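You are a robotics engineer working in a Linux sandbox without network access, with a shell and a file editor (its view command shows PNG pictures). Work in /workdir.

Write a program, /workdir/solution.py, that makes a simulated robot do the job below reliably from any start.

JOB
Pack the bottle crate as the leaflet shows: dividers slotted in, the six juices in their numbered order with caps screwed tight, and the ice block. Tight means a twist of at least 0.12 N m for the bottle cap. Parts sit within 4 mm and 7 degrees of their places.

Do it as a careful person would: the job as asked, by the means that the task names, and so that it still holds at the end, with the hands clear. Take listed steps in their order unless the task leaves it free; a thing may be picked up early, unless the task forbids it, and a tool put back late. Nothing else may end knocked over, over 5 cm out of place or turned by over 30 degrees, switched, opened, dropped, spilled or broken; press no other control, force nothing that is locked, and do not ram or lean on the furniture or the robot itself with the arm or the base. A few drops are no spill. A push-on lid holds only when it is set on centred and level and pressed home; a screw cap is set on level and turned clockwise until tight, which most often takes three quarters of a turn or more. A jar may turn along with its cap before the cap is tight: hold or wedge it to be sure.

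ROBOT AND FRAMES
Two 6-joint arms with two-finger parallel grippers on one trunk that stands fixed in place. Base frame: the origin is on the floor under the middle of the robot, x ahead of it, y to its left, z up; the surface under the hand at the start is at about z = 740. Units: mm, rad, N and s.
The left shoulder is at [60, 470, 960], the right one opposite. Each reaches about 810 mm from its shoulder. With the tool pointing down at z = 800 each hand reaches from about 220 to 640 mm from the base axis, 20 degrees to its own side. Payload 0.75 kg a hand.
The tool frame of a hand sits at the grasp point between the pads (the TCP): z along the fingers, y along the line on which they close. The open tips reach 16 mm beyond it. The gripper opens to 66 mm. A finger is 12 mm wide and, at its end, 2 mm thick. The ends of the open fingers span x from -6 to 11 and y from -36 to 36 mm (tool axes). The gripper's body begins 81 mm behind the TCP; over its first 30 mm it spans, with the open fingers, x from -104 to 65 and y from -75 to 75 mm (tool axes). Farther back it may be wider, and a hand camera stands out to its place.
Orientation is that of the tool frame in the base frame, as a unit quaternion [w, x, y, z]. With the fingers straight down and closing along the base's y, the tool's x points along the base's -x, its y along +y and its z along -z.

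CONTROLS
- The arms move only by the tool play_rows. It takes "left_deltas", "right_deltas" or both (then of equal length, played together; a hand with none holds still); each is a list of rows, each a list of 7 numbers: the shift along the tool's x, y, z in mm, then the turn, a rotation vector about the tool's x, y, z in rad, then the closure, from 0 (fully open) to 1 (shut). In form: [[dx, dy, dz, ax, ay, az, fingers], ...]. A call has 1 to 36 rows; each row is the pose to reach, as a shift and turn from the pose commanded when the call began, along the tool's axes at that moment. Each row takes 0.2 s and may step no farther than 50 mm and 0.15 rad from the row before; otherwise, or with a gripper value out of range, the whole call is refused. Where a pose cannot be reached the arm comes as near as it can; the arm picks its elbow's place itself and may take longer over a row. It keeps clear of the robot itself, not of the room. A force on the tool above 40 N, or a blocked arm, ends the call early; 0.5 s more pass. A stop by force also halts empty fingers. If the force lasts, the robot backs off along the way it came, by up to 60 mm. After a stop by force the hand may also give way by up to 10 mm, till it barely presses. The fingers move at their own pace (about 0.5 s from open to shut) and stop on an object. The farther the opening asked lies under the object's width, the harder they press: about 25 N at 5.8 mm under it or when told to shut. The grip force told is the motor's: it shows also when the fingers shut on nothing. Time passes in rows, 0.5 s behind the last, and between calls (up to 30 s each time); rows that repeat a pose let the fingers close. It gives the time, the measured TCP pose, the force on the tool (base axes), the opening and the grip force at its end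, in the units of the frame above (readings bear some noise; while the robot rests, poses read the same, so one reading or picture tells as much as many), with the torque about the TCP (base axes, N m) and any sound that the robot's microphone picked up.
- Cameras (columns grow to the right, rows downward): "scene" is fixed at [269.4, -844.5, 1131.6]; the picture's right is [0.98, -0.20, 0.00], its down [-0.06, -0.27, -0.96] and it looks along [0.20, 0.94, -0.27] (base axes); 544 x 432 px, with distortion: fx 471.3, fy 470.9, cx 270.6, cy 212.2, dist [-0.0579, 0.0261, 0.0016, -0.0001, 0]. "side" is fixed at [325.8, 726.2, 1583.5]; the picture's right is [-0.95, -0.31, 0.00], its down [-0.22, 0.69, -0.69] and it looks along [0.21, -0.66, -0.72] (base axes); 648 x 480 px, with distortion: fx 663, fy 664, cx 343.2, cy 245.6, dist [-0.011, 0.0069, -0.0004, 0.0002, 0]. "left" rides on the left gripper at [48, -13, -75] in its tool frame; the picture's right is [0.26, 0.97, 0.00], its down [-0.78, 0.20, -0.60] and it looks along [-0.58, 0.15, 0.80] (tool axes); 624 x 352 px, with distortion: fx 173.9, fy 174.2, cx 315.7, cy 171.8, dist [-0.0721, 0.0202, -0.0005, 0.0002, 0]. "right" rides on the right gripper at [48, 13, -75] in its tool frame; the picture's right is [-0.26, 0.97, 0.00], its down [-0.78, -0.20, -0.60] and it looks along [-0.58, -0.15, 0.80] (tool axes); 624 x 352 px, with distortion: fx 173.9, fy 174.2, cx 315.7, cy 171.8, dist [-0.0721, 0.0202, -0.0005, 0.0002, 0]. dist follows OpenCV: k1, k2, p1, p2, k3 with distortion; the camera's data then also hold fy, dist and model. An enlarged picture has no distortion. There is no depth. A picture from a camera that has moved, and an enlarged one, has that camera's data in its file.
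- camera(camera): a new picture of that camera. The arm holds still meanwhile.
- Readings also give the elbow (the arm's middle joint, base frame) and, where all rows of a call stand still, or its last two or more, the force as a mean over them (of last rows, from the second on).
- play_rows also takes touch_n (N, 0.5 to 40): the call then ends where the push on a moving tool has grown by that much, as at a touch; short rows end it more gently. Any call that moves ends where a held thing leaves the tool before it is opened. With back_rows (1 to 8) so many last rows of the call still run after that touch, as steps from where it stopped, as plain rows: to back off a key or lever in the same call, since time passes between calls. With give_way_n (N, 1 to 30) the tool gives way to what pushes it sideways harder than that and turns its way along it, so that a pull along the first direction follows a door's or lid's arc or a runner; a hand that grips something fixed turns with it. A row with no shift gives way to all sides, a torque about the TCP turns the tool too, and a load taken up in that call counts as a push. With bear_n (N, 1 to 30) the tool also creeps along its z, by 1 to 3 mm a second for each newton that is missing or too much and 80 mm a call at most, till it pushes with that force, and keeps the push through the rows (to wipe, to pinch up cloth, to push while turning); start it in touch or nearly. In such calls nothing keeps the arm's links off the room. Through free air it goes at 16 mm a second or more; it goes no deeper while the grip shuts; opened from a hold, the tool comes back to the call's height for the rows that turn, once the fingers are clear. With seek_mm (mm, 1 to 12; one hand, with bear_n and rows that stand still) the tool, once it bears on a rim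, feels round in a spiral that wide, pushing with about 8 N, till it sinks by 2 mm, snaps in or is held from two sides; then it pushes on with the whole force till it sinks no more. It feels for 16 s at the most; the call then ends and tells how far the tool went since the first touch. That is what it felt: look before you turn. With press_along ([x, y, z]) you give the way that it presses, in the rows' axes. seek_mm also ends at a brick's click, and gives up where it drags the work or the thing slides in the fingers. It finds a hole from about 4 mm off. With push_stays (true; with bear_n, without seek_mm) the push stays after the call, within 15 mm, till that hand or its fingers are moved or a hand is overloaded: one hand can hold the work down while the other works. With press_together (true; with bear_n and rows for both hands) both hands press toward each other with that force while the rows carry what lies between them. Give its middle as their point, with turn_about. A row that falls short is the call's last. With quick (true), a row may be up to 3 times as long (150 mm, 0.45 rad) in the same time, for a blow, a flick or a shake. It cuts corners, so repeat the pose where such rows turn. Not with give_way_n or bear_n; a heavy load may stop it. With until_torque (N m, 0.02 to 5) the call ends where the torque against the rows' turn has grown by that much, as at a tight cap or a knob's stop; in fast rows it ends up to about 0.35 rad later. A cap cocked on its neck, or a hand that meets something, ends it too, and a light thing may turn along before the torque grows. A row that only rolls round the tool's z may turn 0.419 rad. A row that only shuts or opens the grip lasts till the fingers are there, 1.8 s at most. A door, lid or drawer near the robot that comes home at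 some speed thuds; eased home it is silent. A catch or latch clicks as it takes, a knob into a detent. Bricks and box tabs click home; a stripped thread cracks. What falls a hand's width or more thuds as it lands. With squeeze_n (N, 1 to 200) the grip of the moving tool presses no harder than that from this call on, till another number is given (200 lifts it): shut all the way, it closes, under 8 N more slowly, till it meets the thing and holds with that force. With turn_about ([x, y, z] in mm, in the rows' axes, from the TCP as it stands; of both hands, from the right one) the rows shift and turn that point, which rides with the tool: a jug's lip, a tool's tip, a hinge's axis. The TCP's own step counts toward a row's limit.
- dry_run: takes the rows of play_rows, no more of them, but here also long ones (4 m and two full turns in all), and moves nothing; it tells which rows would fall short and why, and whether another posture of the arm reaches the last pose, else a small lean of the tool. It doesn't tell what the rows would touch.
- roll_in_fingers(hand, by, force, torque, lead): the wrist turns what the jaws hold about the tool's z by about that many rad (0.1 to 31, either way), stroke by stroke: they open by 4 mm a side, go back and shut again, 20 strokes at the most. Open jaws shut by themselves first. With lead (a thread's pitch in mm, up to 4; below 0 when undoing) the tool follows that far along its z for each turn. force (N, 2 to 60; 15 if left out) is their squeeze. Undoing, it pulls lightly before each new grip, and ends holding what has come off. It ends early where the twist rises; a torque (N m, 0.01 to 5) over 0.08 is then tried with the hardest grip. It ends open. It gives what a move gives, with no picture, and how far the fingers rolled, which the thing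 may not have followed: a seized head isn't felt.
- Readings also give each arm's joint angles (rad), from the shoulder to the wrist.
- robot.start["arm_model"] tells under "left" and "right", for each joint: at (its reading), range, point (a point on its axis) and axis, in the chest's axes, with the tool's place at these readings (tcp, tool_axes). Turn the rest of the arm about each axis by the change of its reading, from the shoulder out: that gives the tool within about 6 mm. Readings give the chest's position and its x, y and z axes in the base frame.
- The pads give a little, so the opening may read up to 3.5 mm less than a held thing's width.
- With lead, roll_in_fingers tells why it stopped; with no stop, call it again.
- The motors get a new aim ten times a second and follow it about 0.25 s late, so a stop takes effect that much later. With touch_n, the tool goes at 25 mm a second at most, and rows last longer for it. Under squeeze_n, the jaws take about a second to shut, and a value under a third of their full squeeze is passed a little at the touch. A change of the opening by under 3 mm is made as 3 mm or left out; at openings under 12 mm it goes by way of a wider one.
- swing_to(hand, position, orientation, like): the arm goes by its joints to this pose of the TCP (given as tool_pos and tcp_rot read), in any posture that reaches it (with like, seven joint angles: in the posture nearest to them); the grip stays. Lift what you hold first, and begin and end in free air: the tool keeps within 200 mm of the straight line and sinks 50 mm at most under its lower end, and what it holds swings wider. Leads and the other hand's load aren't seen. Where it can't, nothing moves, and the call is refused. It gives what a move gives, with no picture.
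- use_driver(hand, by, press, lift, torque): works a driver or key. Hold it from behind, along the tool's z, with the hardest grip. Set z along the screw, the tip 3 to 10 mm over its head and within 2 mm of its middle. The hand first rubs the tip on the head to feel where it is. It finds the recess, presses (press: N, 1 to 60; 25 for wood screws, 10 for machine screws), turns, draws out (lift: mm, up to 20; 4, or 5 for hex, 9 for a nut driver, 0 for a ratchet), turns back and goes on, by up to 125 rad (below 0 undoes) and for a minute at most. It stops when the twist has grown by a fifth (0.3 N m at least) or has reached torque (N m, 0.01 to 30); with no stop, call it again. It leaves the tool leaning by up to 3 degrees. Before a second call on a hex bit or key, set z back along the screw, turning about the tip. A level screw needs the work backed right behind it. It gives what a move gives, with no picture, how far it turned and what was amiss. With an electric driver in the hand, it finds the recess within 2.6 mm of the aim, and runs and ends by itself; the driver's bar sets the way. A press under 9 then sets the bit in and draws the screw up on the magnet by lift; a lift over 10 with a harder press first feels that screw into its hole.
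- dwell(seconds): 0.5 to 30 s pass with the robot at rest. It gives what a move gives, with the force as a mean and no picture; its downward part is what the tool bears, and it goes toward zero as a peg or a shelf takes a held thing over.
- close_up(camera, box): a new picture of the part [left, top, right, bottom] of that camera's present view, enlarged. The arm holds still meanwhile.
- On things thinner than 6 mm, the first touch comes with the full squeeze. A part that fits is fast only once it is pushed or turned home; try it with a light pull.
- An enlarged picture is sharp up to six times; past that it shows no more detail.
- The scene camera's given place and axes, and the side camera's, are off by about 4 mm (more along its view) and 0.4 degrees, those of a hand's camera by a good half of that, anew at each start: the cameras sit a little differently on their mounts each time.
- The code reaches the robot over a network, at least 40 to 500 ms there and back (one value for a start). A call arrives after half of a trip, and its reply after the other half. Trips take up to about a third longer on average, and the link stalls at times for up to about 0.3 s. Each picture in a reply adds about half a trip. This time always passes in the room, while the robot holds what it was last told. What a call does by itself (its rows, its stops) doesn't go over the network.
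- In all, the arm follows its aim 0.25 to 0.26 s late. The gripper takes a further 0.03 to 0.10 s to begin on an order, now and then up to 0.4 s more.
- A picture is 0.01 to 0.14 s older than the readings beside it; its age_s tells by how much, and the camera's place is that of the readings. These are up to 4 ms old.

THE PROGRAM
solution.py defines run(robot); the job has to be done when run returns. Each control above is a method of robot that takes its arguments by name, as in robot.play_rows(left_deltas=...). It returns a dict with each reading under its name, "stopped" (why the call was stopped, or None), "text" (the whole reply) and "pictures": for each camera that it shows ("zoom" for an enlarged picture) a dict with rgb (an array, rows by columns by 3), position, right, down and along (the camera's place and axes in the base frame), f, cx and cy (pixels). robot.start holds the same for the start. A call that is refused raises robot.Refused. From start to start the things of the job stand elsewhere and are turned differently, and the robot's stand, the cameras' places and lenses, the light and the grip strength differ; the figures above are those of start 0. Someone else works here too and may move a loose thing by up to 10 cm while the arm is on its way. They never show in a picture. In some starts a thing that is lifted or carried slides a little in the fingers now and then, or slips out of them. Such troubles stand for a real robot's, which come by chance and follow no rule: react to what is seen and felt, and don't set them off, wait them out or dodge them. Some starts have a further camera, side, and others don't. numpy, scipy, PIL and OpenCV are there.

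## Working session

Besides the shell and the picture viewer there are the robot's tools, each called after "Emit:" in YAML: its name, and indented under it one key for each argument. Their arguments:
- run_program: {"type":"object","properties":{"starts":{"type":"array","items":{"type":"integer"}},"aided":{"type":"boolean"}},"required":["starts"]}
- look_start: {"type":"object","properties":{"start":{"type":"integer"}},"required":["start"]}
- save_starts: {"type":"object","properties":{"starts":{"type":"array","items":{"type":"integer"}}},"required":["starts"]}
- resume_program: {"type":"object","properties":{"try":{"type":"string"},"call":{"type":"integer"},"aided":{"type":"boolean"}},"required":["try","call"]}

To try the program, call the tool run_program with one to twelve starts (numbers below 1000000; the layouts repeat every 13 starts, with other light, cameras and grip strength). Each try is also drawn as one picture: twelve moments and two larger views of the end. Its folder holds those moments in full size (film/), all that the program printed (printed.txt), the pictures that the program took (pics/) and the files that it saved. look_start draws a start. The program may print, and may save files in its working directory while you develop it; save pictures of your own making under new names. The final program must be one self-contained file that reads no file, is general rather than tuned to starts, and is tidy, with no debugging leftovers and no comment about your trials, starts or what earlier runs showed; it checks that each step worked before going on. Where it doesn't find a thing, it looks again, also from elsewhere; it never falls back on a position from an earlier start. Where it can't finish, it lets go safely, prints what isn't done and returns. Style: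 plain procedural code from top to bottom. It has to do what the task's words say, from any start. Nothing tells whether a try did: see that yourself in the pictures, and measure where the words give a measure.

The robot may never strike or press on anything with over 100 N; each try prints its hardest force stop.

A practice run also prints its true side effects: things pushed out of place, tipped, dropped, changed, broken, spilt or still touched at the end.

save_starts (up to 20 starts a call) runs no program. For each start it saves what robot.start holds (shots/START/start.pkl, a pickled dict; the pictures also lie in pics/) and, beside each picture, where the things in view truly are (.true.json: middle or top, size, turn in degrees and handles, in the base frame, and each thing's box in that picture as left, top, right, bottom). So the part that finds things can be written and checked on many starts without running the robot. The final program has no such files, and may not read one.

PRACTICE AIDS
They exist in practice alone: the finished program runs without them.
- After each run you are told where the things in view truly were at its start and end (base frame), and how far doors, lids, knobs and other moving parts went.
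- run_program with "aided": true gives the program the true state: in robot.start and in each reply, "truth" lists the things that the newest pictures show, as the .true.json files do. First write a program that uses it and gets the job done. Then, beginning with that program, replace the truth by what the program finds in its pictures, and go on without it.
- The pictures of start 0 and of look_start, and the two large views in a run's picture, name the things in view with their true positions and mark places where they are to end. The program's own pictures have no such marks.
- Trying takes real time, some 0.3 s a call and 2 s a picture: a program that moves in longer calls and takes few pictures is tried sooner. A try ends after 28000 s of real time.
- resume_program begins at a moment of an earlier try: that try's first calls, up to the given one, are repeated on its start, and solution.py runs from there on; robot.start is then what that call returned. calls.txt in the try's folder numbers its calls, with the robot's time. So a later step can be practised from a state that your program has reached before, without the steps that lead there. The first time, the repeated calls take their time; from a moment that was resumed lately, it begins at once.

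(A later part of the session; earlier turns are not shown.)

View /workdir/m.png

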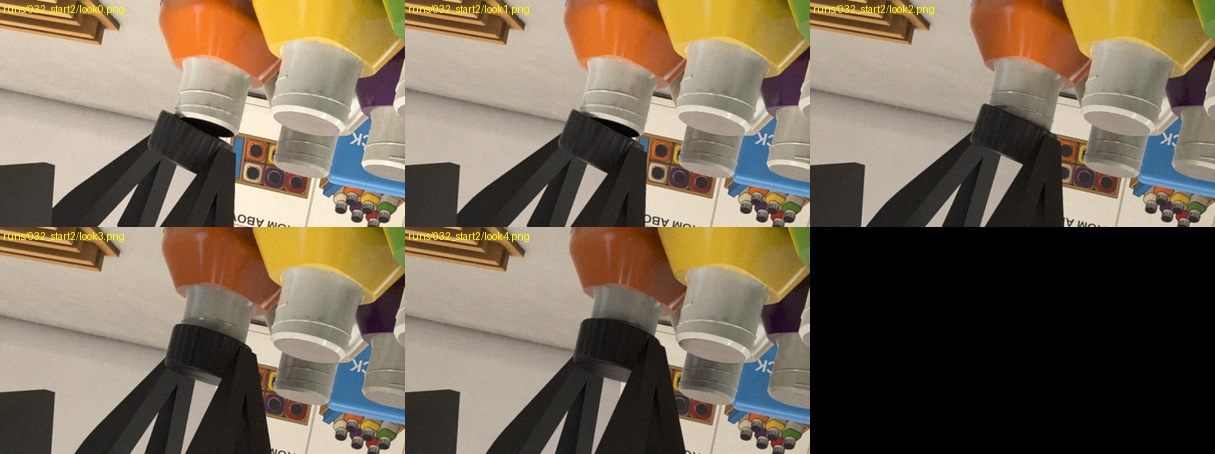

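```bash
cd /workdir && wc -l src/*.py dev/*.py && cat src/pz_job.py
```

```text
   157 src/p1_base.py
   170 src/p2_shapes.py
   190 src/p3_fit.py
   197 src/p4_arm.py
   197 src/p5_plan.py
    78 src/p6_calibrate.py
   113 src/p7_find.py
   111 src/p8_survey.py
   191 src/pa_look.py
   143 src/pb_grip.py
   213 src/pc_hands.py
   385 src/pz_job.py
     8 dev/c1.py
    20 dev/c2.py
     8 dev/c3.py
    18 dev/d1.py
    82 dev/exp.py
    14 dev/f1.py
    41 dev/f2.py
    17 dev/fit1.py
    26 dev/fit2.py
    10 dev/fit3.py
     9 dev/g1.py
    10 dev/g2.py
    18 dev/grid.py
    73 dev/harness.py
    20 dev/k1.py
    54 dev/kin.py
     3 dev/lay.py
    46 dev/lib.py
     4 dev/m1.py
    10 dev/m2.py
    39 dev/m3.py
    12 dev/m4.py
    81 dev/mock.py
     5 dev/p1.py
    16 dev/r1.py
     5 dev/t1.py
     7 dev/t2.py
     6 dev/t3.py
    12 dev/t4.py
     4 dev/t5.py
    20 dev/t6.py
    21 dev/t7.py
    24 dev/t8.py
     4 dev/v1.py
    11 dev/v2.py
    89 dev/vis0.py
  2992 total
# ---------------------------------------------------------------- the steps of the job

UPRIGHT_REACH = 568.0
RIM = HEIGHT["crate"] - FLOOR
RISE = {"long": RIM + 8, "short": RIM + 8, "bottle": 138.0, "ice": 142.0}
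SEARCH = ((0, 0), (0, 0), (1.2, 0), (-1.2, 0), (0, 1.2), (0, -1.2))
AIM = {"long": 0.9, "short": 0.9, "bottle": 1.3, "ice": 1.3, "cap": 2.5}


def awkwardness(crate, slack=0.0):
    """How hard a crate in this pose is to pack; None if the hands can't do it."""
    divider_hand = nearest_hand(world["rack"]["T"][:3, 3])
    cells, ice = seat_places(crate, "bottle"), seat_places(crate, "ice")
    if (corners(dict(kind="crate", T=crate))[:, 0].min() < PLATFORM[0] + 35 - slack
            or any(reach_to(nearest_hand(p), p) > UPRIGHT_REACH - 10 + slack for p in cells + ice)
            or any(reach_to(divider_hand, p) > UPRIGHT_REACH + slack for p in seat_places(crate, "long") + seat_places(crate, "short"))):
        return None
    cost = sum(np.clip((reach_to(nearest_hand(world[name]["T"][:3, 3]), p) - 560) / 120, 0, 1.2) ** 2 for name, p in zip(BOTTLES, cells))
    able = {hand: sum(reach_to(hand, p) < UPRIGHT_REACH - 10 for p in cells) for hand in SIDE}
    return cost + sum(max(sum(nearest_hand(world[name]["T"][:3, 3]) == hand for name in CAPS) - able[hand], 0) for hand in SIDE)


def clear_and_slide(name, handle, options):
    """Slide a thing to the best of the goals, after setting aside what is in the way."""

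    def examine(option):
        near = obstacles(swept(name, option["goal"]), around(name), 12)
        return None if near is None or gap_to_clutter(swept(name, option["goal"])) < 10 else 1.5 * len(near)

    for option in itertools.islice(best_first(options, examine), 15):
        goal = option["goal"]
        plan = with_room(name, lambda: plan_slide(name, handle, goal), goal if name == "crate" else world["crate"]["T"])
        if plan:
            return slide_thing(plan)
    raise Trouble(f"the {name} can't be brought within reach")


def bring_crate_near():
    start = level(world["crate"]["T"])
    if awkwardness(start, 10) is not None:
        return
    options = []
    for x, y, _ in table_grid((380, 0), (100, 200), 20):
        for turn in np.radians([0, -15, 15, -30, 30, -45, 45, -60, 60]):
            goal = upright(x, y, TABLE, yaw_of(start) + turn)
            cost = awkwardness(goal)
            if cost is not None:
                options.append(dict(goal=goal, cost=cost + abs(turn) + norm(goal[:3, 3] - start[:3, 3]) / 200))
    clear_and_slide("crate", "crate", options)


def seats_for(name, seat):
    turns = {"bottle": 4, "cap": 12}.get(world[name]["kind"], 2)
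    return [seat @ upright(0, 0, 0, 2 * PI * k / turns) for k in range(turns)]


def bring_rack_near():
    """Slide the rack till the dividers in it can be taken with the fingers square on them."""
    start, hand = level(world["rack"]["T"]), nearest_hand(world["rack"]["T"][:3, 3])
    inside = [thing for thing in world.values() if thing.get("base") == "rack"]
    options = []
    for x, y, _ in table_grid(start[:2, 3], (180, 180), 12):
        for turn in np.radians([0, -12, 12, -24, 24]):
            goal = upright(x, y, TABLE, yaw_of(start) + turn)
            far = goal @ max(inside, key=lambda thing: reach_to(hand, thing["T"][:3, 3]))["seat"]
            if 520 < reach_to(hand, far[:3, 3]) < 670:
                leans = [lean for lean in LEANS[:3] for heading in (0, PI)
                         if reach_to(hand, wrist_of(far @ pinch((0, 0, 48), heading, lean))) < REACH - 22]
                if leans:
                    options.append(dict(goal=goal, cost=norm(goal[:3, 3] - start[:3, 3]) / 60 + abs(turn) + 2 * leans[0]))
    clear_and_slide("rack", min(inside, key=lambda thing: reach_to(hand, thing["T"][:3, 3]))["name"], options)


# ---------------------------------------------------------------- putting things in

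def seat_pose(hand, base, seat):
    """Where the held thing is to be; a cap keeps the turn about its axis that it has."""
    T, held = world[base]["T"] @ seat, held_things()[0]
    return T @ upright(0, 0, 0, yaw_of(inv(T) @ held["T"])) if held["kind"] == "cap" else T


def off_seat(hand, base, seat):
    return inv(seat_pose(hand, base, seat)) @ held_things()[0]["T"]


def hold_at(hand, base, seat):
    return tool_for(hand, seat_pose(hand, base, seat))


def check_held(hand, base):
    for _ in range(2):
        if measure_held(hand, True, None if base == "crate" else base):
            return
        carry(hand, raised(tool(hand), 6), 6)
    raise Trouble(f"the {arms[hand]['held']} was not seen in the fingers")


def line_up(hand, base, seat, within):
    """Hold the thing at this seat in the air, by what both cameras see."""
    for _ in range(4):
        check_held(hand, base)
        D = off_seat(hand, base, seat)
        foot = corners(dict(held_things()[0], T=np.eye(4)))[::2]
        error = np.abs(apply(D, foot) - foot).max(0)
        trace("line up", D[:3, 3], rotvec(D) / DEG)  #DBG
        if error[:2].max() < within and error[2] < 2 + within and angle_between(D, np.eye(4)) < within * 1.5 * DEG:
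            return
        goal = hold_at(hand, base, seat)
        carry(hand, goal, 8)
        settle(hand, goal, 0.5 * within, 2)


def lower(hand, base, seat, step):
    """Bring the held thing to the seat; tells how far it stays above it."""
    goal = hold_at(hand, base, seat)
    carry(hand, goal, step, False)
    trace("lowered", seat[2, 3], tool(hand)[:3, 3] - goal[:3, 3], link["now"][hand + "_contact_force"])  #DBG
    return tool(hand)[2, 3] - goal[2, 3]


def enter(hand, seat):
    """Line the held thing up over its seat in the crate and ease its foot in."""
    kind = world[arms[hand]["held"]]["kind"]
    for x, y in SEARCH:
        line_up(hand, "crate", shift(x, y, RIM + 8) @ seat, AIM[kind])
        if lower(hand, "crate", shift(x, y, RIM - 12) @ seat, 5) < 3.5:
            check_held(hand, "crate")
            D = off_seat(hand, "crate", raised(seat, RIM - 12))
            trace("entered", D[:3, 3], rotvec(D) / DEG)  #DBG
            if D[2, 3] < 6 and tilt_of(D) < 3.5 * DEG:
                return
        carry(hand, raised(tool(hand), RIM + 10 - off_seat(hand, "crate", seat)[2, 3]), 8)
    raise Trouble(f"the {arms[hand]['held']} does not go in")


def seat_error(hand, name, seat):
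    """How a thing that was let go in the crate lies in the frame of its seat; None if it is not seen there."""
    thing = dict(world[name], slack=(2, 2, 6, 0.05, 0.05, 0.1))
    points = THING_BALLS[thing["kind"]][::2, :3]
    views = look_into_crate(hand, apply(thing["T"], points[points[:, 2] > 50]))
    guesses = [world["crate"]["T"] @ raised(seat, z) for z in (0, 6, 12)]
    thing = best_fit(views, thing, guesses, in_the_way(name), ((6, 5, 4, 3, 2.5),))
    refine_together(views, [thing])
    D = inv(world["crate"]["T"] @ seat) @ thing["T"]
    trace("seated", name, len(views), D[:3, 3], rotvec(D) / DEG, thing["score"], thing["count"], thing["spread"][:3], truth_error(thing))  #DBG
    return D if thing["score"] > 0.8 * GOOD[thing["kind"]] else None


def plan_into_crate(name, seat):
    kind = world[name]["kind"]
    return plan_move(name, seats_for(name, world["crate"]["T"] @ seat), RISE[kind], max_drop=24 if kind == "ice" else 0)


def put_in_crate(plan):
    name, hand, seat = plan["name"], plan["hand"], inv(world["crate"]["T"]) @ plan["goal"]
    kind = world[name]["kind"]
    pick(plan)
    travel(hand, tool_for(hand, raised(plan["goal"], RISE[kind])))
    if RISE[kind] > RIM + 8:
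        line_up(hand, "crate", raised(seat, RISE[kind]), 4.0)
        lower(hand, "crate", raised(seat, RIM + 8), 15)
    enter(hand, seat)
    lower(hand, "crate", raised(seat, plan["drop"] + 12), 10)
    lower(hand, "crate", raised(seat, plan["drop"] - 2), 5)
    let_go(hand, 6 if plan["drop"] else 10)
    world[name].update(base="crate", seat=seat)
    put_down(name, world["crate"]["T"] @ seat)
    set_fingers(hand, OPENING)
    seat_error(hand, name, seat)


# ---------------------------------------------------------------- screwing caps on

CAP_ON, CAP_TIGHT, CAP_HOLD = 119.0, 115.5, 19.0
LEAD = 0.47
PRESS = 3.0
ROLL = 2.65
WRIST_STIFFNESS = 8.5
TIGHT = 0.28
WEDGED = 19.5 * DEG
HOOK = 18 * DEG


def roll_of(hand):
    """The wrist's angle, clockwise from above."""
    return -SIDE[hand] * joints(hand)[5]


def twist(hand, angle, sink=0.0):
    """Push the tool so far down, then turn it clockwise; tells the torque against it."""
    aim = arms[hand]["aim"] @ shift(0, 0, sink)
    steps = int(abs(angle) / 0.39) + 1
    stopped = play(hand, [aim] * (sink != 0) + [aim @ upright(0, 0, 0, angle * min(i + 1, steps) / steps) for i in range(steps + 1)])
    if stopped:
        raise Trouble(f"the {hand} hand was stopped while turning: {stopped}")
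    lag = -SIDE[hand] * (inverse(hand, arms[hand]["aim"], np.inf)[5] - link["now"][hand + "_joint angles"][6])
    return (WRIST_STIFFNESS * lag + link["now"][hand + "_moment"][2]) / 2


def centre_on(hand, bottle, turned):
    """Bring the tool over the middle of the bottle's cell, to the height of a cap that was turned so far."""
    height = max(CAP_ON - LEAD * turned, CAP_TIGHT) + CAP_HOLD
    place = apply(world["crate"]["T"], (*CELLS[BOTTLES.index(bottle) + 1], FLOOR + height))
    goal = tool_at(place, yaw_of(tool(hand) @ pose(rot_y(PI))))
    settle(hand, goal, 1.0)
    trace("centred", tool(hand)[:3, 3] - place)  #DBG


def regrip(hand, bottle, turned):
    """Let go of the cap, wind the wrist back and grip it again."""
    set_fingers(hand, THICKNESS["cap"] + 9)
    twist(hand, -ROLL - roll_of(hand))
    centre_on(hand, bottle, turned)
    take_hold(hand, arms[hand]["held"], THICKNESS["cap"])


def tighten(hand, bottle, turned=0.0):
    """Turn the cap till it is tight; tells by how much, or None if it never gets tight."""
    torques = [0.0]
    while turned < 21:
        step = 0.1 if torques[-1] > 0.13 else 0.3 if turned > 6.2 else 1.05
        if roll_of(hand) + step > ROLL + 0.1 or (turned < 6.2 and roll_of(hand) > ROLL - 0.6):
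            regrip(hand, bottle, turned)
        torques.append(twist(hand, step, LEAD * step * (turned < 7.5)))
        turned += step
        if torques[-1] > TIGHT or min(torques[-4:]) > 0.19:
            trace("tight", turned, np.round(torques, 2).tolist(), "z", tool(hand)[2, 3], link["now"][hand + "_contact_force"])  #DBG
            return turned
    return None


def straighten(hand):
    """A bottle turns along with its cap till it wedges in its cell; turn it back. Tells whether the cap stayed tight."""
    square = roll_of(hand) - WEDGED
    torques = twist(hand, -0.5 * WEDGED - 0.04), twist(hand, square - roll_of(hand))
    trace("straighten", np.round(torques, 2).tolist())  #DBG
    return min(torques) > -0.13


def see_capped(hand, bottle):
    """The cap's height on its bottle and the bottle's turn in its cell, as the cameras show them; None if they don't."""
    cap = dict(world[cap_of(bottle)], slack=(2, 2, 3, 0.01, 0.01, 0.01))
    views = look_into_crate(hand, apply(world[bottle]["T"], np.vstack([ring(24, (70, 90)), ring(CAP_RADIUS, (115, 135))])))
    standing = fit_standing(views, bottle, np.radians([0, -10, 10]))
    cap = best_fit(views, cap, [raised(standing["T"], CAP_TIGHT + z) for z in (0, 3)], in_the_way(cap["name"]), ((6, 5, 4, 3, 2.5),))
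    refine_together(views, [standing, cap])
    height, turn = (inv(standing["T"]) @ cap["T"])[2, 3], wrap(yaw_of(inv(world["crate"]["T"]) @ standing["T"]), PI / 2)
    trace("capped", bottle, len(views), height, turn / DEG, cap["score"], standing["score"], truth_error(cap), truth_error(standing), truth_error(world["crate"]))  #DBG
    keep("capped", (views, standing, cap, world["crate"], in_the_way(None), _S["truth"]))  #DBG
    return (height, turn) if cap["score"] > 0.8 * GOOD["cap"] and standing["score"] > 0.8 * GOOD["bottle"] else None


def plan_cap(bottle, cap, hand):
    return plan_move(cap, seats_for(cap, raised(level(world[bottle]["T"], TABLE + FLOOR), CAP_ON)), 35, max_lean=0.01, hands=[hand])


def hook_over(hand, bottle):
    """Tip the cap, catch the neck with its low edge, level it about that edge and press it down."""
    top = seat_pose(hand, bottle, shift(0, 0, HEIGHT["bottle"]))
    low = top[:3, :3].T @ tool(hand)[:3, 1] * (1, 1, 0)
    low *= math.copysign(1 / norm(low), top[:3, :3] @ low @ (SHOULDER[hand] - top[:3, 3]))
    axis = cross(np.array([0, 0, 1.0]), low)

    def edge_at(out, z, tilt):
        return tool_for(hand, top @ pose(rot(tilt * axis), (NECK_RADIUS + 1 + out) * low + (0, 0, z)) @ shift(*-(NECK_RADIUS + 1) * low))

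    stages = [edge_at(4.5, 5, HOOK), edge_at(4, -3, HOOK), edge_at(-1, -4.5, HOOK), edge_at(-3, -6, 0.7 * HOOK), edge_at(-3, -7, 0.2 * HOOK),
              edge_at(0, CAP_ON - HEIGHT["bottle"] - PRESS, 0)]
    carry(hand, stages[0], 8)
    settle(hand, stages[0], 1.0, 2)
    path = [inverse(hand, between(A, B, f), REACH + 5) for A, B in zip(stages, stages[1:]) for f in np.arange(1, 5) / 4]
    if any(q is None for q in path) or follow(hand, path, False):
        raise Trouble(f"the {hand} arm can't bring the cap onto the {bottle}")
    trace("hooked", tool(hand)[:3, 3] - stages[-1][:3, 3], link["now"][hand + "_contact_force"])  #DBG
    return tool(hand)[2, 3] - stages[-1][2, 3] < PRESS + 3.5


def set_cap_on(hand, bottle):
    seat = shift(0, 0, CAP_ON)
    for _ in range(4):
        line_up(hand, bottle, raised(seat, 22), AIM["cap"])
        if hook_over(hand, bottle):
            return
        lower(hand, bottle, raised(seat, 22), 8)
    raise Trouble(f"the cap does not go on the {bottle}")


def screw_on(plan, bottle):
    hand, cap = plan["hand"], plan["name"]
    pick(plan)
    above = tool_for(hand, raised(plan["goal"], 30))
    turn = -ROLL + SIDE[hand] * inverse(hand, above)[5]
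    travel(hand, tool_for(hand, raised(plan["goal"], 30) @ upright(0, 0, 0, -turn)))
    set_cap_on(hand, bottle)
    twist(hand, 0.6)
    centre_on(hand, bottle, 2.0)
    if not tighten(hand, bottle, 0.6):
        raise Trouble(f"the cap of the {bottle} does not get tight")
    for _ in range(3):
        if straighten(hand):
            break
        trace("RETIGHTEN")  #DBG
        tighten(hand, bottle, 7.5)
    set_fingers(hand, THICKNESS["cap"] + 9)
    arms[hand].update(held=None, grip=None)
    world[cap].update(base=bottle, seat=shift(0, 0, CAP_TIGHT), T=raised(world[bottle]["T"], CAP_TIGHT))
    slide(hand, within_reach(hand, raised(tool(hand), 45)), 15)
    set_fingers(hand, OPENING)
    see_capped(hand, bottle)


# ---------------------------------------------------------------- the job

def packed(name):
    return world[name].get("base") == "crate"


def cap_of(bottle):
    return next((cap for cap in CAPS if world[cap].get("base") == bottle), None)


def pack(name, seat):
    """Put a thing in its seat; if no hand can do that in one go, bring the thing nearer first."""
    for last_try in (False, False, True):
        plan = with_room(name, lambda: plan_into_crate(name, seat), world["crate"]["T"])
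        if plan or last_try:
            break
        if world[name].get("base") == "rack":
            bring_rack_near()
        else:
            set_aside(name, users_of(name, world["crate"]["T"]), world["crate"]["T"])
    if plan is None:
        raise Trouble(f"no hand can put the {name} in")
    put_in_crate(plan)
    checkpoint(name)  #DBG


def cap_next_bottle():
    """Cap the bottle and take the cap that leave the most choice for the rest."""
    def able(name):
        place, reach = world[name]["T"][:3, 3], UPRIGHT_REACH + 12 * (name in CAPS)
        return [hand for hand in SIDE if reach_to(hand, place) < reach] or [nearest_hand(place)]

    def effort(choice):
        bottle, cap, hand = choice
        far = reach_to(hand, world[cap]["T"][:3, 3])
        return 5 * (far > UPRIGHT_REACH + 12) + 5 * (hand not in able(cap)) + len(able(bottle)) + 0.5 * len(able(cap)) + far / 1000

    choices = sorted(((bottle, cap, hand) for bottle in BOTTLES if not cap_of(bottle) for hand in able(bottle)
                      for cap in CAPS if not world[cap].get("base")), key=effort)
    plans = ((plan_cap(*choice), choice) for choice in choices if effort(choice) < 5)
    bottle, cap, hand = next((choice for plan, choice in plans if plan and not plan["obstacles"]), choices[0])
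    for last_try in (False, False, True):
        plan = with_room(cap, lambda: plan_cap(bottle, cap, hand), world["crate"]["T"])
        if plan or last_try:
            break
        set_aside(cap, [hand], world["crate"]["T"])
    if plan is None:
        raise Trouble(f"no hand can cap the {bottle}")
    screw_on(plan, bottle)
    checkpoint(cap)  #DBG


def pack_crate():
    """All the steps that are not done yet, in the leaflet's order."""
    for name, seat in zip(("long", "short b", "short a"), SEATS["long"] + SEATS["short"]):
        if not packed(name):
            bring_crate_near()
            pack(name, seat)
    for name, (x, y) in zip(BOTTLES, CELLS.values()):
        if not packed(name):
            pack(name, shift(x, y, FLOOR))
    while not all(map(cap_of, BOTTLES)):
        cap_next_bottle()
    if not packed("ice"):
        pack("ice", SEATS["ice"][0])


def run(robot):
    connect(robot)
    look_round()
    checkpoint("survey")  #DBG
    pack_crate()
    for hand in SIDE:
        travel(hand, resting_pose(hand))
```

```bash
cd /workdir && cat src/p4_arm.py src/pc_hands.py
```

```text
# ---------------------------------------------------------------- moving the arms
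# The motors' readings differ from the true joint angles by an "offset" per joint. The joints
# also sag and stick, so every command is set ahead of the wanted angles by that much.

MOUNT = {"left": pose(rot([-0.5436, -0.4197, 1.2653]), [47.46, -12.39, -74.52]),
         "right": pose(rot([-0.4477, -0.5841, 1.7595]), [47.29, 12.31, -75.47])}
MASS = {"bottle": 0.22, "ice": 0.17, "long": 0.02, "short": 0.02, "cap": 0.0, "crate": 0.0}

link = {}
arms = {}
world = {}


def connect(robot):
    link.update(robot=robot, now=robot.start, lenses=robot.start["pictures"], clutter=np.zeros((0, 3)))
    world.clear()
    for hand in SIDE:
        aim = pose(Rotation.from_quat(np.roll(robot.start[hand + "_tcp_rot"], -1)).as_matrix(), robot.start[hand + "_tool_pos"])
        arms[hand] = dict(offset=np.zeros(6), mount=MOUNT[hand], aim=aim, aim_known=False, closure=0.0, held=None, grip=None,
                          evidence=np.tile([[10.0, 0, 10], [0, 10, 10]], (6, 1, 1)))


def call(control, **arguments):
    try:
        link["now"] = getattr(link["robot"], control)(**arguments)
    except link["robot"].Refused as refusal:
        raise Trouble(f"{control} was refused: {refusal}") from None
    return link["now"]


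def width(hand):
    return link["now"][hand + "_width"]


def joints(hand):
    """True joint angles: the readings, sharpened by the finer reading of the tool's place, and their offsets."""
    q = np.delete(np.array(link["now"][hand + "_joint angles"], float), 2)
    p = forward(hand, q)[:3, 3]
    J = np.array([(forward(hand, q + d)[:3, 3] - p) / 1e-4 for d in 1e-4 * np.eye(6)]).T
    return q + J.T @ np.linalg.solve(J @ J.T + 1e4 * np.eye(3), link["now"][hand + "_tool_pos"] - p) + arms[hand]["offset"]


def tool(hand):
    return forward(hand, joints(hand))


def usual_sag_and_friction(hand, q):
    """By how much each joint hangs under its load, and by how much it trails either way."""
    T, elbow, wrist = chain(hand, q)
    out = np.append((wrist - SHOULDER[hand])[:2], 0)
    load = MASS[world[arms[hand]["held"]]["kind"]] if arms[hand]["held"] else 0.0
    weights = ((0.88, elbow), (0.4, wrist), (0.9, wrist + 70 * T[:3, 2]), (load, T[:3, 3]))
    shoulder_load, elbow_load = (9.81e-3 * sum(m * (p - o) @ out / norm(out) for m, p in weights) for o in (SHOULDER[hand], elbow))
    return np.array([[0, 2.55 * shoulder_load, 2.1 * elbow_load, 0, 1.5, 0],
                     [1.5, 1.5 * shoulder_load, 1.6 * max(elbow_load, 1.0), 3, 3, 2.5]]) / 1000


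def sag_and_friction(hand, q):
    evidence = arms[hand]["evidence"]
    return usual_sag_and_friction(hand, q) * np.linalg.solve(evidence[..., :2], evidence[..., 2:])[..., 0].T


def learn(hand, command, way):
    """Note where the joints came to rest after going that way, to scale their sag and friction by it."""
    q = joints(hand)
    sag, friction = usual_sag_and_friction(hand, q)
    row = np.c_[sag, -way * friction, q - arms[hand]["offset"] - command] * np.abs(way)[:, None] / 0.003
    arms[hand]["evidence"] += row[:, :2, None] * row[:, None]


def play(hand, aims, **options):
    """Send commanded poses as rows; tells why the arm was stopped, or None."""
    arm, poses = arms[hand], []
    for aim in aims:
        last = poses[-1] if poses else arm["aim"]
        only_rolls = np.allclose(aim[:3, 2:], last[:3, 2:], 0, 1e-7)
        n = int(max(norm(aim[:3, 3] - last[:3, 3]) / 48, angle_between(aim, last) / (0.4 if only_rolls else 0.122))) + 1
        poses += [between(last, aim, (i + 1) / n) for i in range(n)]
    while poses:
        first = arm["aim"]
        count = next((i for i, T in enumerate(poses) if i == 36 or angle_between(first, T) > 2.7), len(poses))
        part, poses = poses[:count], poses[count:]
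        steps = [inv(first) @ T for T in part]
        rows = [[*map(float, D[:3, 3]), *map(float, rotvec(D)), arm["closure"]] for D in steps]
        stopped = call("play_rows", **{hand + "_deltas": rows}, **options)["stopped"]
        arm["aim"] = part[-1]
        if stopped:
            reached = forward(hand, joints(hand) - arm["offset"])
            way = [between(A, B, f) for A, B in zip([first] + part, part) for f in np.linspace(0, 1, 30)]
            arm.update(aim=min(way, key=lambda T: norm(T[:3, 3] - reached[:3, 3])), aim_known=False)
            return stopped
    return None


def follow(hand, path, free=True):
    """Lead the arm through these true joint angles, through free air or against something."""
    arm, q, aims = arms[hand], joints(hand), []
    sag, friction = sag_and_friction(hand, q)
    aimed = inverse(hand, arm["aim"], np.inf)
    pull = np.zeros(6) if aimed is None else aimed + arm["offset"] - q + sag
    lead = np.clip(pull / friction, -1, 1)
    unexplained = (pull - lead * friction) * ((path[-1] - q) * lead > 0) * (free and len(path) == 1)
    way = np.zeros(6)
    for goal in path:
        lead, way, q = np.clip(lead + (goal - q) / 0.0015, -1, 1), np.clip(way + (goal - q) / 0.008, -1, 1), goal
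        sag, friction = sag_and_friction(hand, q)
        command = q - arm["offset"] - sag + lead * friction + unexplained
        command[2] = max(command[2], BEND + 0.1)
        aims.append(forward(hand, command))
    before = joints(hand)  #DBG
    stopped = play(hand, aims)
    record(hand, before, q, command, lead, sag, friction, joints(hand), arm["offset"], free)  #DBG
    if free and not stopped and np.abs(joints(hand) - q).max() < 0.025:
        learn(hand, command, np.trunc(way))
    return stopped


def fix_aim(hand):
    """After a stop the commanded pose is only guessed; a swing on the spot makes it known again."""
    arm, q = arms[hand], joints(hand)
    if not arm["aim_known"]:
        q = q - arm["offset"] - sag_and_friction(hand, q)[0]
        aim = forward(hand, q)
        call("swing_to", hand=hand, position=aim[:3, 3].tolist(), like=np.insert(q, 2, 0).tolist(),
             orientation=np.roll(Rotation.from_matrix(aim[:3, :3]).as_quat(), 1).tolist())
        arm.update(aim=aim, aim_known=True)


def slide(hand, goal, step=25.0, free=True):
    """Move the tool on a straight line."""
    start = tool(hand)
    n = int(max(norm(goal[:3, 3] - start[:3, 3]) / step, angle_between(start, goal) / 0.09)) + 1
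    path = [inverse(hand, between(start, goal, (i + 1) / n), REACH + 5) for i in range(n)]
    if any(q is None for q in path):
        raise Trouble(f"the {hand} arm does not reach")
    return follow(hand, path, free)


def settle(hand, goal, within=0.8, tries=3):
    for _ in range(tries):
        if norm(tool(hand)[:3, 3] - goal[:3, 3]) > within or angle_between(tool(hand), goal) > 0.008:
            slide(hand, goal)


def set_fingers(hand, opening, **options):
    arms[hand]["closure"] = float(np.clip(1 - opening / OPENING, 0, 1))
    play(hand, [arms[hand]["aim"]], **options)
    return width(hand)


# ---------------------------------------------------------------- taking pictures

def camera_pose(hand, q):
    return forward(hand, q) @ arms[hand]["mount"]


def hand_blocks(hand, eye_pose):
    return inv(eye_pose) @ tool(hand), np.vstack([finger_blocks(width(hand)), HAND_BODY])


def zoom(hand, box):
    """An undistorted view of that part of a hand camera's picture."""
    picture = link["robot"].close_up(camera=hand, box=[int(v) for v in box])["pictures"]["zoom"]
    u, _, vt = np.linalg.svd(np.array([picture["right"], picture["down"], picture["along"]], float).T)
    read = inverse(hand, pose(u @ vt, picture["position"]) @ inv(MOUNT[hand]), np.inf)
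    T = camera_pose(hand, read + arms[hand]["offset"])
    return dict(rgb=picture["rgb"], f=picture["f"], c=np.array([picture["cx"], picture["cy"]]), T=T, believed=T, hand=hand, read=read,
                slack=CALIBRATED, hands=[(inv(arms[hand]["mount"]), finger_blocks(width(hand))), hand_blocks(OTHER[hand], T)])


def zoom_on(hand, points, margin=12.0):
    """A view that holds these points, with a margin in mm round them."""
    lens = link["lenses"][hand]
    size = np.array(lens["rgb"].shape[1::-1])
    Y = apply(inv(camera_pose(hand, joints(hand))), points)
    Y[:, 2] = np.maximum(Y[:, 2], 40)
    x = np.clip(Y[:, :2] / Y[:, 2:], -1.6, 1.6)
    r2 = (x * x).sum(1, keepdims=True)
    u = x * (1 + lens["dist"][0] * r2 + lens["dist"][1] * r2 * r2) * lens["f"] + (lens["cx"], lens["cy"])
    pad = margin * lens["f"] / Y[:, 2:]
    low, high = (u - pad).min(0), (u + pad).max(0)
    half = size / 2 * np.clip(((high - low) / size).max(), 1 / 6, 0.7)
    middle = np.clip((low + high) / 2, half, size - half)
    return zoom(hand, [*(middle - half), *(middle + half)])


def corners(thing):
    low, high = SOLIDS[thing["kind"]][:, 0].min(0), SOLIDS[thing["kind"]][:, 1].max(0)
    return apply(thing["T"], [(x, y, z) for x in (low[0], high[0]) for y in (low[1], high[1]) for z in (low[2], high[2])])


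def looking_at(hand, point, heading, lean, distance, roll=0.0):
    """The tool pose that has the point in the part of the picture that the fingers leave free."""
    T = tool_at((0, 0, 0), heading, lean) @ upright(0, 0, 0, roll)
    return shift(*(np.asarray(point) - apply(T @ arms[hand]["mount"], distance * np.array([0, -0.45, 0.89])))) @ T


# ---------------------------------------------------------------- picking up and setting down

def approach(hand, name, grip):
    """Bring the open fingers round a thing, by a last look at it."""
    before = world[name]["T"]
    if width(hand) < OPENING - 3:
        set_fingers(hand, OPENING)
    travel(hand, backed(before @ grip["approach"]))
    if not look_at(hand, name):
        raise Moved(name)
    T = world[name]["T"]
    turn = yaw_of(before) if world[name]["kind"] in ("bottle", "cap") else yaw_of(T)
    anchor = apply(grip["approach"], (0, 0, PAD))
    goal = pose(rot_z(turn), apply(T, anchor) - rot_z(turn) @ anchor) @ grip["approach"]
    arms[hand]["closure"] = 1 - grip["opening"] / OPENING
    slide(hand, backed(goal, 0.6 * BACK_OFF), 12)
    if slide(hand, goal, 12) or norm(tool(hand)[:3, 3] - goal[:3, 3]) > 5:
        raise Trouble(f"the fingers met something at the {name}")
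    settle(hand, goal, 1.0, 2)
    trace("at grip", name, (inv(goal) @ tool(hand))[:3, 3], rotvec(inv(goal) @ tool(hand)) / DEG)  #DBG


def take_hold(hand, name, thickness):
    if name in BOTTLES:
        for spare in (8, 4, 0):
            set_fingers(hand, thickness + spare)
    opening = set_fingers(hand, 0)
    trace("shut", name, opening, link["now"][hand + "_grip_force"])  #DBG
    if not max(thickness - 5, 0.4) < opening < thickness + 6:
        raise Moved(name)


def pick(plan):
    hand, name, grip = plan["hand"], plan["name"], plan["grip"]
    approach(hand, name, grip)
    thing = world[name]
    held = inv(thing["T"]) @ tool(hand) @ inv(grip["approach"]) @ grip["T"]
    take_hold(hand, name, THICKNESS[thing["kind"]])
    thing.pop("base", None)
    arms[hand].update(held=name, grip=held @ shift(0, -(held[:3, 3] @ held[:3, 1]), 0))
    carry(hand, within_reach(hand, raised(tool(hand), LIFT)), 10)


def carry(hand, goal, step, free=True):
    stopped = slide(hand, goal, step, free)
    if stopped:
        raise Trouble(f"the {arms[hand]['held']} was held up: {stopped}")


def tool_for(hand, T):
    return T @ arms[hand]["grip"]


def let_go(hand, spare):
    """Open the fingers and draw the hand back."""
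    name = arms[hand]["held"]
    held_things()
    arms[hand].update(held=None, grip=None)
    set_fingers(hand, width(hand) + spare)
    slide(hand, within_reach(hand, backed(tool(hand), 45)), 15)
    return name


def set_down(hand, goal):
    """Stand what the hand holds on the table."""
    travel(hand, tool_for(hand, raised(goal, 25)))
    measure_held(hand)
    carry(hand, tool_for(hand, raised(goal, 8)), 12)
    carry(hand, tool_for(hand, raised(goal, -2)), 4, False)
    trace("set down", arms[hand]["held"], held_things()[0]["T"])  #DBG
    name = let_go(hand, 16)
    put_down(name, level(world[name]["T"]))


def reach_to(hand, point):
    return norm((np.asarray(point) - SHOULDER[hand])[:2])


def nearest_hand(point):
    return min(SIDE, key=lambda hand: reach_to(hand, point))


def seat_places(crate, kind):
    if kind in SEATS:
        return [apply(crate, seat[:3, 3]) for seat in SEATS[kind]]
    return [apply(crate, (x, y, 0)) for x, y in CELLS.values()]


def users_of(name, crate):
    """The hands that can put this thing into a crate in that pose."""
    places = seat_places(crate, world[name]["kind"])
    if name in BOTTLES:
        place = places[BOTTLES.index(name)]
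        return [hand for hand in SIDE if reach_to(hand, place) < 640 or hand == nearest_hand(place)]
    return [min(SIDE, key=lambda hand: sum(reach_to(hand, p) for p in places))]


def with_room(name, planner, crate):
    """The planner's plan for a thing, once all that is in its way has been set aside."""
    world[name]["waiting"] = True
    try:
        for _ in range(8):
            plan = planner()
            if plan is None or not plan["obstacles"]:
                return plan
            first = plan["obstacles"][0]
            set_aside(first, users_of(first, crate), crate, plan["balls"])
        return None
    finally:
        world[name]["waiting"] = False


def set_aside(name, users, crate, keep_clear=np.zeros((0, 4))):
    """Move a thing to a free spot, away from the crate's place, where one of these hands can take it from straight above."""
    thing, others = world[name], others_than(name) + [dict(name="place", kind="crate", T=crate)]
    radius = {"cap": 48, "bottle": 52, "ice": 74}[thing["kind"]]
    here, spots = thing["T"][:3, 3], []
    for spot in table_grid((430, 0), (180, 460), 20):
        reach = min(reach_to(hand, spot) for hand in users)
        stretch = min(max(reach_to(hand, spot), reach_to(hand, here) - 30) for hand in SIDE)
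        if 270 < reach < 565 and stretch < 760 and spot[0] > PLATFORM[0] + radius + 15 and norm(spot - here) > 40:
            spots.append(dict(spot=spot, cost=norm(spot - here) / 400 + max(reach - 510, 0) / 100 + max(stretch - 590, 0) / 80))

    def examine(option):
        column = np.array([(*option["spot"][:2], TABLE + z, 0) for z in (8, 60, HEIGHT[thing["kind"]]) if z <= HEIGHT[thing["kind"]]])
        gap = min(gap_to_things(column, others, 200), gap_to_clutter(column), gap_between_arms(column, keep_clear) if len(keep_clear) else 200)
        return None if gap < radius else max(radius + 25 - gap, 0) / 100

    def planner():
        best = None
        for tried, option in enumerate(itertools.islice(best_first(spots, examine), 40)):
            plan = plan_move(name, [upright(*option["spot"], yaw_of(thing["T"]) + turn) for turn in np.radians(np.arange(0, 360, 45))], 25)
            best = plan if plan and (best is None or len(plan["obstacles"]) < len(best["obstacles"])) else best
            if best and (not best["obstacles"] or tried > 3):
                break
        return best

    plan = with_room(name, planner, crate)
    if plan is None:
        raise Trouble(f"there is no spot for the {name}")
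    pick(plan)
    set_down(plan["hand"], plan["goal"])


# ---------------------------------------------------------------- sliding the crate and the rack

def swept(name, goal):
    """Balls that cover a thing, and what it holds, on its way to the goal."""
    start = world[name]["T"]
    balls = np.vstack([moved_balls(inv(start) @ thing["T"], THING_BALLS[thing["kind"]][::2])
                       for thing in world.values() if name in (thing["name"], thing.get("base"))])
    n = int(max(norm(goal[:3, 3] - start[:3, 3]) / 25, angle_between(start, goal) / 0.2)) + 1
    return np.vstack([moved_balls(between(start, goal, (i + 1) / n), balls) for i in range(n)])


def around(name):
    return [thing for thing in others_than(name) if thing.get("base") != name]


def tilted(grip, angle):
    """A grip tipped over the edge that it pinches."""
    along = cross(grip[:3, 1], np.array([0, 0, 1.0]))
    return nudge(grip, np.r_[0, 0, 0, angle * along], apply(grip, (0, 0, PAD)))


def plan_slide(name, handle, goal):
    """How to slide a thing to the goal by a grip on the handle, which is the thing itself or stands in it."""
    start, options, body = world[name]["T"], [], swept(name, goal)
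    kind, offset = world[handle]["kind"], inv(start) @ world[handle]["T"]
    tilts = np.radians([0, -6, 6] + ([-12, 12, -18, 18, -24, 24] if name == "rack" else []))
    for hand in SIDE:
        for grip in GRIPS[kind]:
            ends = [next((a for a in tilts if strain(hand, (T @ tilted(grip["T"], a), backed(T @ tilted(grip["T"], a)))) is not None), None)
                    for T in (start @ offset, goal @ offset)]
            if None not in ends:
                poses = [between(start, goal, f) @ offset @ tilted(grip["T"], ends[0] + f * (ends[1] - ends[0])) for f in np.linspace(0, 1, 9)]
                effort = strain(hand, poses)
                if effort is not None and np.abs(np.diff([inverse(hand, T) for T in poses], axis=0)).max() < 1:
                    lever = norm(apply(offset @ grip["T"], (0, 0, PAD))[:2])
                    options.append(dict(hand=hand, name=name, handle=handle, goal=goal, poses=poses, cost=grip["cost"] + effort + lever / 200 + 5 * np.abs(ends).sum(),
                                        grip=dict(grip, approach=tilted(grip["T"], ends[0]), opening=grip["opening"] + 20 * abs(ends[0]))))

    def examine(option):
        hand, fingers = option["hand"], finger_balls(option["grip"]["opening"])
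        own = [thing for thing in world.values() if name in (thing["name"], thing.get("base"))]
        room = crowding(coming_to(hand, option["poses"][0], option["grip"]["opening"]), own)
        balls = np.vstack([arm_balls(hand, inverse(hand, T), fingers) for T in option["poses"] + [backed(option["poses"][i], 50) for i in (0, -1)]])
        near = obstacles(np.vstack([balls, body]), around(name), 9)
        option.update(obstacles=near, balls=np.vstack([balls, body]))
        return None if room is None or near is None or gap_to_room(balls) < 8 else room[0] + 1.5 * len(near)

    return next(best_first(options, examine), None)


def slide_thing(plan):
    hand, name, handle = plan["hand"], plan["name"], plan["handle"]
    trace("slide", name, handle, hand, plan["goal"], "lean", lean_of(plan["poses"][0]) / DEG, lean_of(plan["poses"][-1]) / DEG)  #DBG
    make_room(hand, [inverse(hand, T) for T in plan["poses"]])
    approach(hand, handle, plan["grip"])
    take_hold(hand, handle, THICKNESS[world[handle]["kind"]])
    error = shift(*(tool(hand)[:3, 3] - plan["poses"][0][:3, 3]))
    poses = [tool(hand)] + [within_reach(hand, error @ T) for T in plan["poses"][1:]]
    path = joint_path(hand, joints(hand), [(A, B, yaw_of(B @ inv(A))) for A, B in zip(poses, poses[1:])], 12.0)
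    stopped = follow(hand, path, False) if path else "out of reach"
    trace("slid", stopped, (inv(poses[-1]) @ tool(hand))[:3, 3], width(hand))  #DBG
    set_fingers(hand, plan["grip"]["opening"])
    slide(hand, within_reach(hand, backed(tool(hand))), 15)
    put_down(name, plan["goal"])
    set_fingers(hand, OPENING)
    if not look_at(hand, name):
        raise Moved(name)
```

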